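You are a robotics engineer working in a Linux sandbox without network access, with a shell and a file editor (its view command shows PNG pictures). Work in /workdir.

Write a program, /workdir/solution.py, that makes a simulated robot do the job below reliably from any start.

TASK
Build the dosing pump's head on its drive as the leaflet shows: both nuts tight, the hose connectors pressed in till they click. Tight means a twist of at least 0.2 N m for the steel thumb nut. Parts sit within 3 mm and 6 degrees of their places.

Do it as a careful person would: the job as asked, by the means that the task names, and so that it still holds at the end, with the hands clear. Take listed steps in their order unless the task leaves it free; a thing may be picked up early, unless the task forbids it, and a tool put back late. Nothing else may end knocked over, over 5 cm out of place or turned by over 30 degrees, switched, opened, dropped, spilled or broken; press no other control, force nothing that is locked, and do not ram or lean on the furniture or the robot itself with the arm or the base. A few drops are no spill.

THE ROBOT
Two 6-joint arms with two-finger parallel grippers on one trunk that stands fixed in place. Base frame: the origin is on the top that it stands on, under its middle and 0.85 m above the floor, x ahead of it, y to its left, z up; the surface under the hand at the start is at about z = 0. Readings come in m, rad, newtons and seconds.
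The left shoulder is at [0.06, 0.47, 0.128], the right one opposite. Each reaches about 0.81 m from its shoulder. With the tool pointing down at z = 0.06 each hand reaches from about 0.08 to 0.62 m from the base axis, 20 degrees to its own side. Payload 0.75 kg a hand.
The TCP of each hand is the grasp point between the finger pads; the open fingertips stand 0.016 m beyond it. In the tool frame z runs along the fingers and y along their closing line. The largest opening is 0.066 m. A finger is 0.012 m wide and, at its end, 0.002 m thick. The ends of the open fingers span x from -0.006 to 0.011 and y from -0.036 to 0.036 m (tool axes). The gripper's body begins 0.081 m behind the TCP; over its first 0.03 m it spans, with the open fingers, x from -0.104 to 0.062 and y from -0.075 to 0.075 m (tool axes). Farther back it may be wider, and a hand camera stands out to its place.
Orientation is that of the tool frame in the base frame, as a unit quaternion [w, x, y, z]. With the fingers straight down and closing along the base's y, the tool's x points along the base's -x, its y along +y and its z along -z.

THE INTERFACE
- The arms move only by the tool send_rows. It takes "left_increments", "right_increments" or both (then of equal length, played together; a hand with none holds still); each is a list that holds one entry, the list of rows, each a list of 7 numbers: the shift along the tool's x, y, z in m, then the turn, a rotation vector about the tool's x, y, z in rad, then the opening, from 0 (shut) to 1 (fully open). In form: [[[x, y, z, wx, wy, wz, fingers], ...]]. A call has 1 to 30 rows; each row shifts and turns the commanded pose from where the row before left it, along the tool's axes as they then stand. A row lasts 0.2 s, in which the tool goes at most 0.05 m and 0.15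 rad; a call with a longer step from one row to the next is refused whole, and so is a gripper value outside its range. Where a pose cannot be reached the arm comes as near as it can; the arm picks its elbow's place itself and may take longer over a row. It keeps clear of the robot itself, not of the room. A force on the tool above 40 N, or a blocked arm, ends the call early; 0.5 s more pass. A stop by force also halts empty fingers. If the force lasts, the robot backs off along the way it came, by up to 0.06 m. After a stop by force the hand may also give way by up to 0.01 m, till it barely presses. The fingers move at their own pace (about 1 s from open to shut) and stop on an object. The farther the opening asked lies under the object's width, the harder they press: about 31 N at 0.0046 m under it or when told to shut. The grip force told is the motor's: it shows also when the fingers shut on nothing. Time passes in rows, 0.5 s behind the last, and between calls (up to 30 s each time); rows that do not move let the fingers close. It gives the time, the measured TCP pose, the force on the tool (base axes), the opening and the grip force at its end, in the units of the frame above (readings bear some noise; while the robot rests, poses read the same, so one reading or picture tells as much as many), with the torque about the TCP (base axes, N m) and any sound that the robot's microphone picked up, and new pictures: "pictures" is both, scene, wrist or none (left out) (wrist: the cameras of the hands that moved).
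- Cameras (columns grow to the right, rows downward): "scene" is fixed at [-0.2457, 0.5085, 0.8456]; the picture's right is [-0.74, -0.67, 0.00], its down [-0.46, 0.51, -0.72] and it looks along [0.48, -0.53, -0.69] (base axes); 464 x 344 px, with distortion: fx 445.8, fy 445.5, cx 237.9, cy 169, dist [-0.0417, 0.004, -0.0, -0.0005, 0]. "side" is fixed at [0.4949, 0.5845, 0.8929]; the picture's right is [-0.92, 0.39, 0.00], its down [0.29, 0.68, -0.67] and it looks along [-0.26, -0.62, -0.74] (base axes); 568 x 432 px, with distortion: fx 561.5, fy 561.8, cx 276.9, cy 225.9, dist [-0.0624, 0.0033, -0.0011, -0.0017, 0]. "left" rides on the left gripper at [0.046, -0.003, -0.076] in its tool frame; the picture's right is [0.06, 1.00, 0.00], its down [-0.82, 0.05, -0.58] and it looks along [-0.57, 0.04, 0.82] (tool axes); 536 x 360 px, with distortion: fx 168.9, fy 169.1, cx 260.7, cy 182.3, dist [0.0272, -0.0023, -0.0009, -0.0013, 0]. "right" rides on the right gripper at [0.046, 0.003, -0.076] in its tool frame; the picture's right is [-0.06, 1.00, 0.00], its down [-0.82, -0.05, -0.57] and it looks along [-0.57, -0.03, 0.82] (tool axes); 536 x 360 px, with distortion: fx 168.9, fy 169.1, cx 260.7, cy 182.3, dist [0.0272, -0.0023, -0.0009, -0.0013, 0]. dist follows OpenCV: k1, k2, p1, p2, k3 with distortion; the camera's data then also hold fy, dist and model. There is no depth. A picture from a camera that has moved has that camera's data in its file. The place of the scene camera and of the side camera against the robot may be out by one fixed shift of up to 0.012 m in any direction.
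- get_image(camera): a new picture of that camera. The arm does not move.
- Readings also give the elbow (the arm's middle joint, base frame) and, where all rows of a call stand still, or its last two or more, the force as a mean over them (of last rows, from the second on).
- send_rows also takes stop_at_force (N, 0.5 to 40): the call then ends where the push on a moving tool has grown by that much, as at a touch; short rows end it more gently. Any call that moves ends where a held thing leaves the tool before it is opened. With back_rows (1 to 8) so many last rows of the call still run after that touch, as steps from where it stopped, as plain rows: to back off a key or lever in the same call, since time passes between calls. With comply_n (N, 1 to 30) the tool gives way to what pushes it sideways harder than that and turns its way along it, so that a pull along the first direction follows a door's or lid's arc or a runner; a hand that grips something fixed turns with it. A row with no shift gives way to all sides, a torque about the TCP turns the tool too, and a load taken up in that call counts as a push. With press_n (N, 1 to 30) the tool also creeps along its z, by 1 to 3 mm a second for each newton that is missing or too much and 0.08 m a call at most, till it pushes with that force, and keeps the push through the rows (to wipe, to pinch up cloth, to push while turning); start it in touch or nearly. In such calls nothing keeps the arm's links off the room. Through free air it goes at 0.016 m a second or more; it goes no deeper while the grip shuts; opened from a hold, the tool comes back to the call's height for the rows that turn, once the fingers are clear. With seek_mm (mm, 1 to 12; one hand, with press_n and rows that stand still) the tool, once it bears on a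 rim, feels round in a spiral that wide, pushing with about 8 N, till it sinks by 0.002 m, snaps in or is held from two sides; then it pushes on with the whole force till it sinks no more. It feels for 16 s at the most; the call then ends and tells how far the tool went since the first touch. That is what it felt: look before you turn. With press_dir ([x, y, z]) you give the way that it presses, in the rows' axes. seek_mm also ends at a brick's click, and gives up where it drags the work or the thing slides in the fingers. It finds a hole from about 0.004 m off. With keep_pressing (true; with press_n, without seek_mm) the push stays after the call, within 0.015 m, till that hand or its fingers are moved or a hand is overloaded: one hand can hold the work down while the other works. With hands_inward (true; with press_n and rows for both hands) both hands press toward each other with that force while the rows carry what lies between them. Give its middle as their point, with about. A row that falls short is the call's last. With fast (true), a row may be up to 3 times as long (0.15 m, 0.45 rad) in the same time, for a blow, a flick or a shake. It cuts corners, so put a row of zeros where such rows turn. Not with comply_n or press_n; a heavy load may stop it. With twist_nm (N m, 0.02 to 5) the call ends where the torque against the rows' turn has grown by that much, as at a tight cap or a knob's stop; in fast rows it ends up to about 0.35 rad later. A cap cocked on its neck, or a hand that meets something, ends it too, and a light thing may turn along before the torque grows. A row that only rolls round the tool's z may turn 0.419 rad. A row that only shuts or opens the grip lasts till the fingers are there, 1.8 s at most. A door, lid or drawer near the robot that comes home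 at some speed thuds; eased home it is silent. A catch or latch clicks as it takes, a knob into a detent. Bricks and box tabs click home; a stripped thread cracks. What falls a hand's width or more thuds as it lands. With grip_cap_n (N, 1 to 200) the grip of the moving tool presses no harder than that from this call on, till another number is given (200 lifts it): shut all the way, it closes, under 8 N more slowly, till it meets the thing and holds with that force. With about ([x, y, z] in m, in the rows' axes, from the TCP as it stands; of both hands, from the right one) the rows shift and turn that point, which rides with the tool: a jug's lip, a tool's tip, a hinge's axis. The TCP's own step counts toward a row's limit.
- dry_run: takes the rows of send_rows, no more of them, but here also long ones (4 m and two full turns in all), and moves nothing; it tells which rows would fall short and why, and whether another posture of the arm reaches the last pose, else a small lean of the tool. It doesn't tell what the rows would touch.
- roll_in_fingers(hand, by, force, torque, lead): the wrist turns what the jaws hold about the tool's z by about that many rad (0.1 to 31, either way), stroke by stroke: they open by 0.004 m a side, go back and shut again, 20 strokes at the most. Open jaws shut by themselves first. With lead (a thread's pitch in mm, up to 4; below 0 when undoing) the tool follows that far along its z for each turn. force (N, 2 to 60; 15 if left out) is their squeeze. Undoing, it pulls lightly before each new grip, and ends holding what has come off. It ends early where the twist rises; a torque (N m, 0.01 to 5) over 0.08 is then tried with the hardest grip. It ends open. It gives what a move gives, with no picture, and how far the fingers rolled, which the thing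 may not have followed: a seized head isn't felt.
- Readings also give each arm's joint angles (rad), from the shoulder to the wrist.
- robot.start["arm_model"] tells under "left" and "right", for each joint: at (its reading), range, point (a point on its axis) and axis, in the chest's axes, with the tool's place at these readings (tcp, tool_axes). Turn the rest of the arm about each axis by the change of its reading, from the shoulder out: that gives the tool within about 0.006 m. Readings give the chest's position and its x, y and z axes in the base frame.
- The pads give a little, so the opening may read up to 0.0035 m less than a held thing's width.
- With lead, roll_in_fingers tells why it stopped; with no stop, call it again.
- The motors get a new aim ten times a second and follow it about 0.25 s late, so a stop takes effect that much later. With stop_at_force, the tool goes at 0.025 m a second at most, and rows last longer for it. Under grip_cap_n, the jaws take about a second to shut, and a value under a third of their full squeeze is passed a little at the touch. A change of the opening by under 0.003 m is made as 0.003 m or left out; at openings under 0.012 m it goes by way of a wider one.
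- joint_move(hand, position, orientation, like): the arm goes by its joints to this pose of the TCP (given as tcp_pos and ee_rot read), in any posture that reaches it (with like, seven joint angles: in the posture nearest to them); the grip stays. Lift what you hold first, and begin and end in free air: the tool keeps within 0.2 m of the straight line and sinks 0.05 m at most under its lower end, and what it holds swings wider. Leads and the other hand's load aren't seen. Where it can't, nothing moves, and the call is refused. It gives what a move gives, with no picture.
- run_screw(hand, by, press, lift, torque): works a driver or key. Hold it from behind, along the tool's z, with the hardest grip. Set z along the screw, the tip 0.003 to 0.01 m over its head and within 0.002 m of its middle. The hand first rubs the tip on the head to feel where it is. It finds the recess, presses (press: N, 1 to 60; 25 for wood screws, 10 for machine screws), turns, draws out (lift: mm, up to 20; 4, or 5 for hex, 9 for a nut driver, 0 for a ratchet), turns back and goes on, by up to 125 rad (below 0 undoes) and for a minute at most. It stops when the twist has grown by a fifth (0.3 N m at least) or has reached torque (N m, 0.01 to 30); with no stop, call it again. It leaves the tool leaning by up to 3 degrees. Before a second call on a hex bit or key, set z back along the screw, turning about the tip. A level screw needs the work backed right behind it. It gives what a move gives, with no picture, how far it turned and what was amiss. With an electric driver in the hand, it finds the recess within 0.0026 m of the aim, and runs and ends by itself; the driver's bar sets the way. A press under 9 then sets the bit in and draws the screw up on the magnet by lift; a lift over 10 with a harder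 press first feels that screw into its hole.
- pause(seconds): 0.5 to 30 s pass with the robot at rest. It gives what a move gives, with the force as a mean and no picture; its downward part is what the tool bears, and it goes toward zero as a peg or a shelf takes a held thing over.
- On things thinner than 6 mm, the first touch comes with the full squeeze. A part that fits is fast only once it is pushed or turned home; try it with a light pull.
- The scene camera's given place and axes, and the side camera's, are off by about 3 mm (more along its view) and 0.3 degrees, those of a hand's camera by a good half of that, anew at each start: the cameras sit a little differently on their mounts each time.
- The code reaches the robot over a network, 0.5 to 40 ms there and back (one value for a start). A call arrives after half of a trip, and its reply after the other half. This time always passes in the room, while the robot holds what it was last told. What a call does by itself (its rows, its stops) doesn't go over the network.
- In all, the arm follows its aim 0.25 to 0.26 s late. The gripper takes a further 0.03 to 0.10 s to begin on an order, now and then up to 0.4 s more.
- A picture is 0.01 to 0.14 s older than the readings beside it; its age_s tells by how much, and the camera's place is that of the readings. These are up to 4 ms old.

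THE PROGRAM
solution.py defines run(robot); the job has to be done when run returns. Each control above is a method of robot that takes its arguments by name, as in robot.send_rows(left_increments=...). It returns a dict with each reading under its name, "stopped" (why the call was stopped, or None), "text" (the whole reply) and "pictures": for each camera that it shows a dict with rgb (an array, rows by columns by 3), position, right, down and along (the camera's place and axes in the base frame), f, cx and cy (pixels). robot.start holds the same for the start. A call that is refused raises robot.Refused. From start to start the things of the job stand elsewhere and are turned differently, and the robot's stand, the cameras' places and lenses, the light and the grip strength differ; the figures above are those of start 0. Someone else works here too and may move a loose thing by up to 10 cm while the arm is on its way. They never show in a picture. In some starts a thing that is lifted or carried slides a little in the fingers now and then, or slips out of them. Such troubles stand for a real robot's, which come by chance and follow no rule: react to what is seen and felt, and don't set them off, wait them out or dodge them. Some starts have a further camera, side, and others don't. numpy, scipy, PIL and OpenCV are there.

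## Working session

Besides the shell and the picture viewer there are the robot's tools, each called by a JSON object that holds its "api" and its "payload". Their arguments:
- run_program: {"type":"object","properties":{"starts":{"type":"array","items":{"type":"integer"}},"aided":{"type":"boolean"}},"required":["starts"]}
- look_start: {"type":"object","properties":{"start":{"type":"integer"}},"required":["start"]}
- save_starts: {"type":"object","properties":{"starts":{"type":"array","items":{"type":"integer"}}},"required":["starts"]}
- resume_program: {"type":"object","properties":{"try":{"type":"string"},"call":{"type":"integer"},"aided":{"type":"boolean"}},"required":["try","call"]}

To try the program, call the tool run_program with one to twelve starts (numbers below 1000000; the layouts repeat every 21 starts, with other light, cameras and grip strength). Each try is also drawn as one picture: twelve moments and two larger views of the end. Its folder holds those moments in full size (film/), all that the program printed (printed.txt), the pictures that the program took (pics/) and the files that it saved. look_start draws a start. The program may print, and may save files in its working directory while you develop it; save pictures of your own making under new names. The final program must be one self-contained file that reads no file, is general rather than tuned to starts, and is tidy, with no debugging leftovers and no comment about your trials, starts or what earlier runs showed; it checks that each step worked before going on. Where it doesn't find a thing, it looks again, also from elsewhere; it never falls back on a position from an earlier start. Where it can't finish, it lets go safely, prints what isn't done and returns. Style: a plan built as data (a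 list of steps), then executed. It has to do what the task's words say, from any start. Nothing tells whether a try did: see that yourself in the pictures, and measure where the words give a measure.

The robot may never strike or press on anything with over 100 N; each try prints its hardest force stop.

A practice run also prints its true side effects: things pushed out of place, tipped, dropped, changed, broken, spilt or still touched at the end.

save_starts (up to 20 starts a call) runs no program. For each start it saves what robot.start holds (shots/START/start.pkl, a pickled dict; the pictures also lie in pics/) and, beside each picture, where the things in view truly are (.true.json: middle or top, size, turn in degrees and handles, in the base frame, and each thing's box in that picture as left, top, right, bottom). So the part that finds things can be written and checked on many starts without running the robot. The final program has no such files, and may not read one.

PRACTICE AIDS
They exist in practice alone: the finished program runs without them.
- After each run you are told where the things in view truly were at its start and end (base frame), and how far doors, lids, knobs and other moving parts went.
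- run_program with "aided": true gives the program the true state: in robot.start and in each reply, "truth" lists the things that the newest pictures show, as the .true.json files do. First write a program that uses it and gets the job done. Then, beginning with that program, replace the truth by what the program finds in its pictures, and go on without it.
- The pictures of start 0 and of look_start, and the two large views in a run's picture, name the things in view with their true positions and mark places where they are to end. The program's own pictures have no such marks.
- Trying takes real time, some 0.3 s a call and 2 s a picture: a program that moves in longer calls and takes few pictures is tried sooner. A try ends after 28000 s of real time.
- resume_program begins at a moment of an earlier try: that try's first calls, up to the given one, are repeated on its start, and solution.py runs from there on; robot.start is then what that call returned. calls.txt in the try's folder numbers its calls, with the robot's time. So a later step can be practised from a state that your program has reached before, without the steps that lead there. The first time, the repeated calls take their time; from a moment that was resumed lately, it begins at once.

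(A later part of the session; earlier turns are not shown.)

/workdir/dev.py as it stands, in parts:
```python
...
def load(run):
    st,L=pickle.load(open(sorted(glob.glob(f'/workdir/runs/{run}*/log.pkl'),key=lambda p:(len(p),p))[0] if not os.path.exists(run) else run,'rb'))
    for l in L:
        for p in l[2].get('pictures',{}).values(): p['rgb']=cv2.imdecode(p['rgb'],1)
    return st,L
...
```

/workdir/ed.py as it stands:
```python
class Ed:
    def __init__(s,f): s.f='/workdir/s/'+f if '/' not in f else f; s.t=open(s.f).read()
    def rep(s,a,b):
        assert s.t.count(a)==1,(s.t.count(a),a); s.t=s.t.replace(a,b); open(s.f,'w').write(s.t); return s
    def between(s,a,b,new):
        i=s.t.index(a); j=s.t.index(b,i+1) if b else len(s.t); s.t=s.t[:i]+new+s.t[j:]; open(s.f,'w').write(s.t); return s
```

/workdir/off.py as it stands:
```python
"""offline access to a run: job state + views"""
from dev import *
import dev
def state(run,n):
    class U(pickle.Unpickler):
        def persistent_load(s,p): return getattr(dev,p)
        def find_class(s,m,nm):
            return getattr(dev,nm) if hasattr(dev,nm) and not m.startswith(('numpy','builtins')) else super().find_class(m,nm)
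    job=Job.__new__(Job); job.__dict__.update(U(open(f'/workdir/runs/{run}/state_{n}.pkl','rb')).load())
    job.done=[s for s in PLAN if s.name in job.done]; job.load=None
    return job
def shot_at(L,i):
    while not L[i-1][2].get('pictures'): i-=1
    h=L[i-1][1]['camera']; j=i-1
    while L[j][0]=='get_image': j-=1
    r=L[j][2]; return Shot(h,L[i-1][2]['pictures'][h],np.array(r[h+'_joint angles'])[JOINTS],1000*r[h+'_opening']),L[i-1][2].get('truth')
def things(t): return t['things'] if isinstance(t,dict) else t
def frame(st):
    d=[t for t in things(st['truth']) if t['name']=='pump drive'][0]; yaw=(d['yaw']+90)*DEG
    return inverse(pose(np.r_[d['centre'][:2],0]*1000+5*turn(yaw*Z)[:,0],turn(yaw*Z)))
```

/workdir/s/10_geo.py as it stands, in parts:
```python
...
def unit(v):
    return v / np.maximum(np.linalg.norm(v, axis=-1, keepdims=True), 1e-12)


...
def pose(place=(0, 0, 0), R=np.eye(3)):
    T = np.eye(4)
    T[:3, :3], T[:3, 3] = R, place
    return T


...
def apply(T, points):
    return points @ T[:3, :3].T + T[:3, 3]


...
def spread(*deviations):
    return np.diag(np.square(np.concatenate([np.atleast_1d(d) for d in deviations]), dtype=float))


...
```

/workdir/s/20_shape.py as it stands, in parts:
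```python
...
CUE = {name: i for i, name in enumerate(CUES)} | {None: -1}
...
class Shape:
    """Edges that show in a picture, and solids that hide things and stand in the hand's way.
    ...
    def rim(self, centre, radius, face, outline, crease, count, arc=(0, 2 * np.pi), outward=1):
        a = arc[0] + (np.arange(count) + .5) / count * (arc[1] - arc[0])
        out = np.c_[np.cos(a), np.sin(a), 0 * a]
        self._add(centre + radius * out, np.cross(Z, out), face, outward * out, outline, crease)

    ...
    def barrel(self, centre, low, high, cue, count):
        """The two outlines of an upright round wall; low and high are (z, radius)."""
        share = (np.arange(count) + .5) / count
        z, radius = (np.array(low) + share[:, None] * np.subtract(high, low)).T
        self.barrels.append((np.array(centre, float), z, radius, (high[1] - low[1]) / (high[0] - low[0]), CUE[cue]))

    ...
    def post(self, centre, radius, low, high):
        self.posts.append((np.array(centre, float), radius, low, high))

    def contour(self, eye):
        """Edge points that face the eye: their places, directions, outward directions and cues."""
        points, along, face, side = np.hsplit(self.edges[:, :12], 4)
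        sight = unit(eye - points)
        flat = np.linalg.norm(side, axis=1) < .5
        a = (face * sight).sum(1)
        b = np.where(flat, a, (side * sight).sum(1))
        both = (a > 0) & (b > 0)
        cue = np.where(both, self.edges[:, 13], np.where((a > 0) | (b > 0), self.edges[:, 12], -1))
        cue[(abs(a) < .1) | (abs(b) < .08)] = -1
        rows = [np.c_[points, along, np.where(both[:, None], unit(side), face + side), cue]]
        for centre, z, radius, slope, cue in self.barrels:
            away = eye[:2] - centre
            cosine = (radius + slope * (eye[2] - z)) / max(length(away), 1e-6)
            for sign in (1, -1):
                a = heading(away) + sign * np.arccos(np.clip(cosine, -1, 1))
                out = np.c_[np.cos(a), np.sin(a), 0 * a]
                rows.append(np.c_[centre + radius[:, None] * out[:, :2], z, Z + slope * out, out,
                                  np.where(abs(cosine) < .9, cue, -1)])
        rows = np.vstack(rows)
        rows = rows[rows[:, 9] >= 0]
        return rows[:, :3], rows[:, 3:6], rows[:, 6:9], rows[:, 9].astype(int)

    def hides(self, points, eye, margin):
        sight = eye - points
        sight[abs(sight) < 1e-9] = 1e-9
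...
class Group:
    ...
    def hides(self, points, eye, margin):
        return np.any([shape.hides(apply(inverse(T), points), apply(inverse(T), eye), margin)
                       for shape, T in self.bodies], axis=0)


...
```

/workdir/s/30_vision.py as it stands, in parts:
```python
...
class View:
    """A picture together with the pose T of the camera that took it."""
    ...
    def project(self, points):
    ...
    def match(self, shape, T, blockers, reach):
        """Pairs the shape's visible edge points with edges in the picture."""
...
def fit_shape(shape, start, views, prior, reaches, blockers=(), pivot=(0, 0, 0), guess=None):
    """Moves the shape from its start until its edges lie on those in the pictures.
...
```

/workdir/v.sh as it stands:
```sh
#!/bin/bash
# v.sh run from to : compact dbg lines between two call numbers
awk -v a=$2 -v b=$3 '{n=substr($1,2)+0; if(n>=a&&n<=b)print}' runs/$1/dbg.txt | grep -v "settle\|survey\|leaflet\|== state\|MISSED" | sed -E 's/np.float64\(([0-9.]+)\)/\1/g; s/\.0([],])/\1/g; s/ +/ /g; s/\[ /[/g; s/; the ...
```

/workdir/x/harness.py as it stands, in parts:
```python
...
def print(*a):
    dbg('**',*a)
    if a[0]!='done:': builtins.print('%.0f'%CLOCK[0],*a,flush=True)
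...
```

View /workdir/v/a.png

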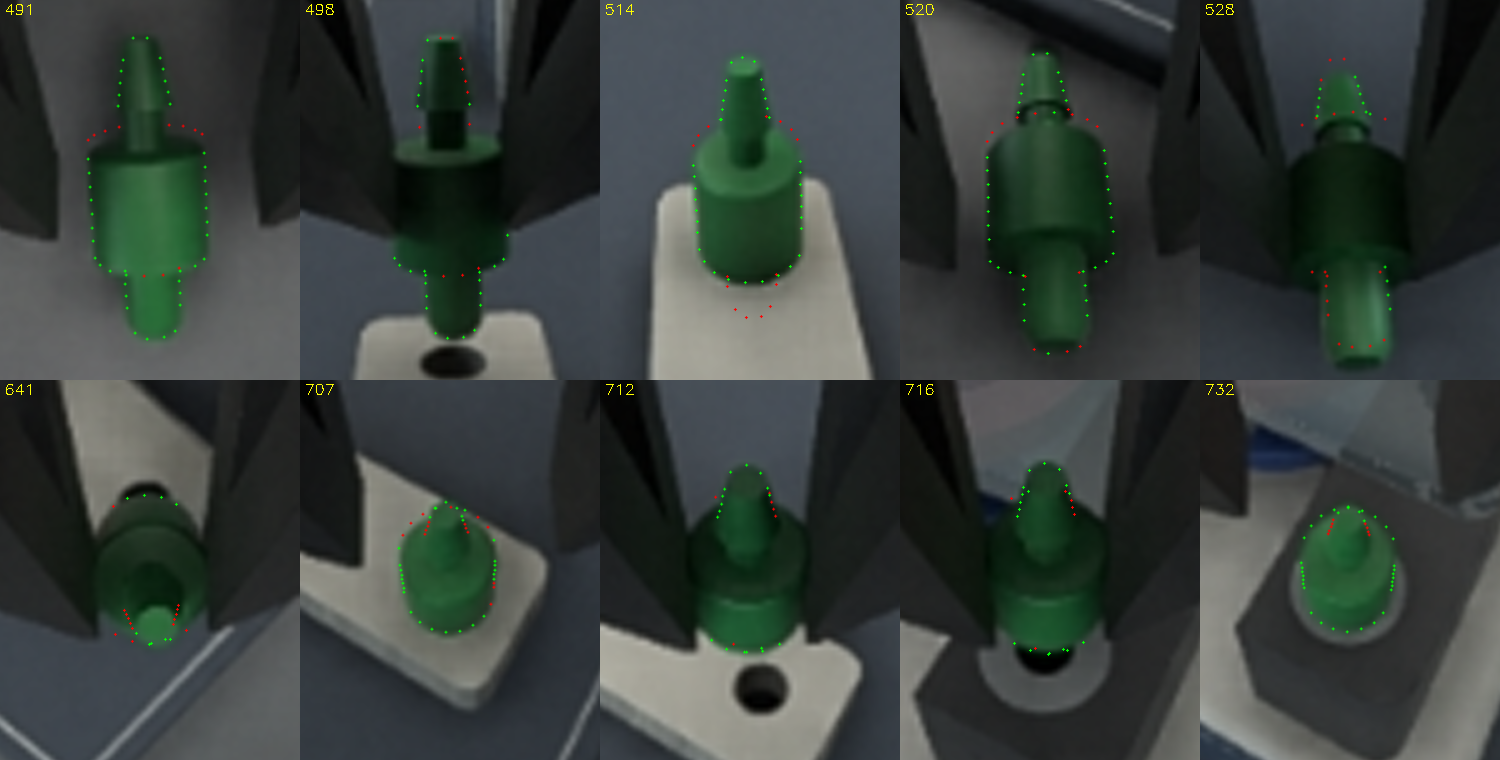

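```bash
cd /workdir && python3 - <<'E'
from ed import Ed
e=Ed('20_shape.py')
e.rep("""        rows = rows[rows[:, 9] >= 0]
""","""        rows = rows[rows[:, 9] >= 0]
        if (plain := rows[:, 9] == CUE['green']).any():     # all of one colour: only its outline shows
            beside = rows[:, :3] + unit(rows[:, 6:9])
            rows = rows[~(plain & self.hides(beside + 50 * unit(beside - eye), eye, -.2))]
""")
E
cat > t19.py <<'E'
from off import *
D=[]
for i,d,T,p in pickle.load(open('v/conn.pkl','rb')):
    v=View.__new__(View); v.__dict__.update(d); D.append((i,v,T,p))
def mk(p):
    s=Shape()
    s.rim((0,0,p['lo']),p['lor'],-Z,'green',None,8)
    s.barrel((0,0),(-16,p['pr']),(-9.5,p['pr']),'green',4)
    s.rim((0,0,p['c0']),p['R'],-Z,'green',None,20)
    s.barrel((0,0),(-7,p['R']),(3,p['R']),'green',7)
    s.rim((0,0,p['c1']),p['R'],Z,'green',None,20)
    s.barrel((0,0),(5,p['n']),(8,p['n']),'green',2)
    s.barrel((0,0),(10,p['b0']),(17,p['b1']),'green',5)
    s.rim((0,0,p['hi']),p['hir'],Z,'green',None,6)
    s.post((0,0),p['pr'],-17.5,-8); s.post((0,0),p['R'],p['c0'],p['c1']); s.post((0,0),2.1,4,17.5); s.post((0,0),2.7,9.5,12.5)
    return s
P=dict(lo=-18,lor=2.6,pr=3.3,c0=-8,R=6.9,c1=4.2,n=2.1,b0=3.1,b1=2.0,hi=18,hir=1.7)
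def ev(P,show=False):
    s=mk(P); t=0; o=[]
    for i,v,T,p in D:
        f=fit_shape(s,pose(p,T[:3,:3]),[v],spread([1.2,1.2,.6],[.04,.04,.08]),(4,2.5,1.5),guess=T)
        m=v.match(s,f.T,(),1.5); r=((m[1]-v.project(apply(f.T,m[0])))*m[2]).sum(1)
        t+=(m[3]/(1+(r/.35)**2)).mean(); o.append('%d:%.2f/%d'%(i,f.score,f.count))
    if show: print(*o)
    return t/len(D)
b=ev(P,True)
for st in (.3,.15,.1):
    for k in P:
        for sg in (1,-1):
            while (e:=ev({**P,k:P[k]+sg*st}))>b+1e-4: b=e; P[k]+=sg*st
print(b,{k:round(v,2) for k,v in P.items()}); ev(P,True)
E
python3 t19.py; ./v.sh 025_start34 678 960 | grep -v "refit 0...\? [01]\.[6789]...... \[[^]]*\] \[-\?[0-9]\.\|grip miss\|fit 0.[6789]" | cut -c1-170 | head -70
```

```text
491:0.87/55 494:0.90/39 498:0.70/38 500:0.71/40 514:0.82/50 516:0.90/37 520:0.85/53 523:0.88/30 526:0.86/29 528:0.46/29 612:0.88/52 616:0.90/30 637:0.51/14 641:0.58/16 703:0.91/36 707:0.93/37 712:0.88/21 716:0.88/21 732:0.90/36
0.6520277868646576 {'lo': -18.15, 'lor': 2.45, 'pr': 3.45, 'c0': -8.3, 'R': 6.8, 'c1': 4.4, 'n': 2.25, 'b0': 3.5, 'b1': 2.0, 'hi': 18.15, 'hir': 1.4}
491:0.88/53 494:0.92/37 498:0.85/36 500:0.85/36 514:0.83/50 516:0.94/40 520:0.85/52 523:0.91/30 526:0.91/31 528:0.42/29 612:0.87/52 616:0.93/32 637:0.60/18 641:0.66/18 703:0.90/40 707:0.91/41 712:0.84/23 716:0.83/22 732:0.90/38
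[678 936] on seat nut 0.97/55@123.6 [-0.3 48.9 123.6] 0.26
[678 936] ** done: nut 2 tight
[678 936] == route connector 1 pressed in [-45.3 -174.5 14.7] [('right', 6.8, [-95, -279, 28], 48), ('right', 4.1, [-52, -46, 117], 0)]
[680 950] == route connector 1 pressed in [-44.9 -171.4 14.9] [('right', 4.1, [-10, -135, 15], 0), ('right', 6.7, [-95, -279, 28], 45), ('right', 4.1, [-52, -46, 117], 0)
[685 967] gripped 12.5 28.8
[687 969] load 0.93 fit 0.49/34 [-0.1 0.2 -0. ] [-0. -0.2 0.4] slid 0.51 [-0.2 0.3 0.4] -2 at [-43.8 -171.2 44.3] TRUE-est [2.8 -4.4 0.7] tilt 91/90
[689 975] load 0.8 fit 0.50/33 [0. -0. -0.] [0. -0.5 0.1] slid 0.57 [0.2 -0. 0.2] -7 at [-10.4 -133.7 27. ] TRUE-est [2.7 3.6 0. ] tilt 91/89
[691 976] load 0.85 fit 0.47/33 [0.1 -0. -0. ] [0. -0.4 0. ] slid 0.53 [0.4 0. -0.7] -5 at [-9.1 -136.6 18.7] TRUE-est [2.4 3.6 0.3] tilt 91/90
[693 977] load 0.86 fit 0.46/34 [0.1 0. -0. ] [-0. -0.1 0.3] slid 0.50 [0.5 -0. -1.3] 0 at [-10.6 -134.6 18.3] TRUE-est [1.9 3.5 0.7] tilt 90/90
[695 978] load 0.74 fit 0.48/33 [0.1 -0. 0. ] [0. -0.3 0.1] slid 0.54 [0.5 -0.1 -0.7] -4 at [-9.7 -135.1 15.6] TRUE-est [2. 4.1 0.4] tilt 90/90
[699 982] == route connector 1 pressed in [-9.8 -135.8 15. ] [('right', 6.7, [-95, -279, 28], 45), ('right', 4.1, [-52, -46, 117], 0)]
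[701 997] == route connector 1 pressed in [-9.6 -133.4 15.2] [('right', 4.4, [-70, -135, 15], 0), ('right', 6.8, [-95, -279, 28], 48), ('right', 4.1, [-52, -46, 117], 0)]
[706 1019] gripped 12.5 28.9
[722 1034] == route connector 1 pressed in [-70.2 -134.8 14.9] [('right', 6.8, [-95, -279, 28], 48), ('right', 4.1, [-52, -46, 117], 0)]
[724 1046] refit 0.59 0.87/44 [0.2 3. 0.1] [-179.9 2.2 -0. ]
[724 1046] == route connector 1 pressed in [-69.9 -131.8 15.1] [('right', 3.9, [-10, -135, 15], 0), ('right', 6.7, [-95, -279, 28], 45), ('right', 4.1, [-52, -46, 117], 0
[729 1064] gripped 12.5 29.4
[731 1065] load 0.91 fit 0.40/34 [0.1 -0. 0. ] [0. -0.1 0.5] slid 0.52 [-0.1 0.2 -0.3] -10 at [-70. -134.4 44.2] TRUE-est [2.3 -1.7 0.8] tilt 89/90
[733 1072] load 0.8 fit 0.48/34 [0.1 -0.1 0. ] [0. -0.1 -0.5] slid 0.60 [-0.6 -0.2 -0.3] -5 at [-9.5 -133. 27.9] TRUE-est [1.8 1.9 0.1] tilt 89/81
[735 1073] load 0.96 fit 0.59/29 [-0.1 -0. -0. ] [0. -0. -0.] slid 0.59 [0.4 -0. -0.9] -1 at [-9.6 -135.4 17.8] TRUE-est [2.9 2.4 0.2] tilt 75/90
[741 1077] == route connector 1 pressed in [-10. -135.6 14.9] [('right', 6.7, [-95, -279, 28], 45), ('right', 4.1, [-52, -46, 117], 0)]
[746 1096] gripped 12.5 29.1
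[748 1097] load 0.75 fit 0.40/23 [-0.5 0. -0.1] [0.3 0.5 0.5] slid 0.63 [-2. -0.1 2.2] 1 at [-9.2 -133.8 43.9] TRUE-est [1.5 2.7 0.1] tilt 90/90
[750 1102] load 0.94 h0.99/11 fit 0.54/22 [0.2 0.1 0. ] [0.1 -0.4 0.2] slid 0.56 [-0.3 0.1 1. ] -2 at [-94.6 -279.8 48.2] TRUE-est [5.5 -1.7 -1.2] tilt 179/1
[752 1104] load 0.87 h0.98/9 fit 0.51/22 [0.1 0.1 0.1] [0.1 -0.2 0.2] slid 0.55 [-0.4 0.1 1.3] -1 at [-95. -279.3 42.3] TRUE-est [5.9 -2.2 -1.3] tilt 179/0
[754 1105] load 0.96 h0.75/4 fit 0.52/22 [0.1 0.1 0.1] [0.1 -0.3 0.1] slid 0.54 [-0.4 0.1 1.3] -1 at [-95. -279.8 31.3] TRUE-est [5.9 -1.7 -1.3] tilt 179/0
[754 1105] tap (0, 0) sunk 6.7 off [0. -0.4] [0.4, 0.5, 4.2]
[756 1106] load 0.99 h0.00/0 fit 0.50/22 [0. 0.1 0. ] [0.1 -0.3 0.2] slid 0.59 [-0.2 0.2 0.4] -2 at [-95. -279.6 29.1] TRUE-est [5.9 -1.9 -1.1] tilt 179/0
[760 1110] == route connector 1 pressed in [-94.9 -279.9 27.9] [('right', 4.1, [-52, -46, 117], 0)]
[762 1114] ** setback: the connector could not be brought to its seat
[792 1144] drive h0.75/1398
[792 1144] on seat connector 0.00/69@117.0 0.00/86@122.0 0.00/88@127.0 [-52. -46. 127.] 0.0
[792 1144] found connector 0.71@[-160, -81, 7]/90 0.47@[49, 355, 7]/90
[792 1144] == route connector 1 pressed in [49.3 355.3 6.9] [('left', 5.9, [-10, 245, 15], 0), ('right', 6.3, [-95, -279, 28], 48), ('right', 4.1, [-52, -46, 117], 0)]
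[795 1181] found connector
[795 1181] ** setback: the connector is not where it was
[824 1213] drive h0.74/1328
[824 1213] on seat connector 0.00/35@117.0 0.00/44@122.0 0.00/44@127.0 [-52. -46. 117.] 0.0
[824 1213] found connector 0.67@[-160, -81, 7]/90 0.40@[186, -162, 7]/90
[824 1213] == route connector 1 pressed in [-159.9 -81.3 6.7] [('right', 5.7, [-10, -190, 15], 0), ('right', 6.8, [-95, -279, 28], 45), ('right', 4.1, [-52, -46, 117], 0)
[826 1250] refit 0.4 0.65/38 [2.8 0.4 -0.1] [-0. -0. -0.4]
[829 1253] gripped 35.0 29.3
[831 1254] load 0.64 fit 0.54/37 [-0. -0.1 -0.1] [-0.1 0. 0. ] slid 0.54 [0.2 -0.1 -0.5] 0 at [-156.2 -81.8 34.9] TRUE-est [-2.3 -1.9 1.1] tilt 91/90
[841 1266] == route connector 1 pressed in [-9.5 -191.3 14.9] [('right', 6.8, [-95, -279, 28], 45), ('right', 4.1, [-52, -46, 117], 0)]
[843 1279] refit 0.14 0.89/42 [0.9 -0.1 0.1] [-0. -1. -0.8]
[845 1281] refit 0.09 0.68/40 [0.2 0.1 0.1] [-0. -0.5 0.2]
[846 1282] gripped 12.5 28.9
[848 1284] load 0.76 fit 0.50/22 [0.3 -0. 0.1] [-0.1 0.7 -0.1] slid 0.53 [0.6 0.1 -0.3] 1 at [-9.8 -191.6 41.7] TRUE-est [1.1 1.6 2.3] tilt 91/91
[850 1289] load 0.72 h0.58/14 fit 0.01/22 [0. -0. 0.] [-0. -0. -0.] slid 0.30 [1. 0. 0.7] -3 at [-95.9 -279.5 57.8] TRUE-est [4.8 -0.1 3.2] tilt 1/0
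[850 1289] ** setback: the connector does not lie in the fingers as it should
[883 1328] drive h0.78/1142
[883 1328] on seat connector 0.00/44@117.0 0.00/57@122.0 0.00/56@127.0 [-52. -46. 117.] 0.0
[883 1328] found connector 0.88@[-13, -185, 15]/90 0.44@[187, -163, 7]/90
[883 1328] == route connector 1 pressed in [-12.8 -185.5 15.1] [('right', 6.7, [-95, -279, 28], 45), ('right', 4.1, [-52, -46, 117], 0)]
[887 1364] refit 0.47 0.60/39 [0.1 -0. -0.1] [-0. 0.1 -0.4]
[889 1364] refit 0.5 0.64/39 [0.1 -0.2 -0.1] [-0. -0. -0.1]
[890 1365] gripped 12.2 28.9
[892 1367] load 0.69 fit 0.43/21 [-0.1 -0.1 -0. ] [0. -0. 0.1] slid 0.45 [-0.3 -0.1 0.3] 0 at [-15.9 -187.1 42.9] TRUE-est [5.1 1. 0.1] tilt 91/90
[893 1370] !! stopped in row 10 (right hand): the held thing left the tool
[893 1370] ** setback: the right arm was stopped (stopped in row 10 (right hand): the held thing left the tool
[923 1401] drive h0.75/1398
[923 1401] on seat connector 0.00/69@117.0 0.00/85@122.0 0.00/88@127.0 [-52. -46. 127.] 0.0
[923 1401] found connector 0.84@[90, -403, 7]/90
[923 1401] == route connector 1 pressed in [90.2 -402.6 6.8] [('right', 7.8, [-70, -135, 15], 30), ('right', 6.8, [-95, -279, 28], 48), ('right', 4.1, [-52, -46, 117], 0)
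[925 1434] refit 1.0 0.99/35 [2.1 -0.7 -0. ] [-80.6 160.9 -0. ]
[925 1434] == route connector 1 pressed in [92.3 -403.3 6.8] [('right', 7.8, [50, -135, 15], 30), ('right', 6.6, [-95, -279, 28], 45), ('right', 4.1, [-52, -46, 117], 0)]
[930 1445] gripped 35.0 28.9
[944 1458] == route connector 1 pressed in [49.3 -133.7 15. ] [('right', 6.6, [-95, -279, 28], 45), ('right', 4.1, [-52, -46, 117], 0)]
[946 1467] refit 0.53 0.82/44 [1.7 -0.4 0.1] [0.7 -0. -0.3]
[948 1468] refit 0.53 0.51/41 [-0. -0.2 -0.1] [0. 0. -0.1]
```

```bash
cd /workdir; ls; wc -l s/*.py
```

```text
an1.py
armcal.py
ba1.py
ba2.py
ba3.py
ba4.py
build.py
cam.py
dev.py
ed.py
edge.py
kin.py
off.py
pics
rect.py
runs
s
shots
solution.py
src
start0
t1.py
t10.py
t11.py
t12.py
t13.py
t14.py
t15.py
t16.py
t17.py
t18.py
t19.py
t2.py
t3.py
t4.py
t5.py
t6.py
t7.py
t8.py
t9.py
tl.py
v
v.sh
x
   96 s/10_geo.py
  292 s/20_shape.py
  144 s/30_vision.py
  221 s/40_calib.py
  166 s/50_arm.py
  312 s/60_plan.py
  173 s/65_find.py
  513 s/70_job.py
 1917 total
```

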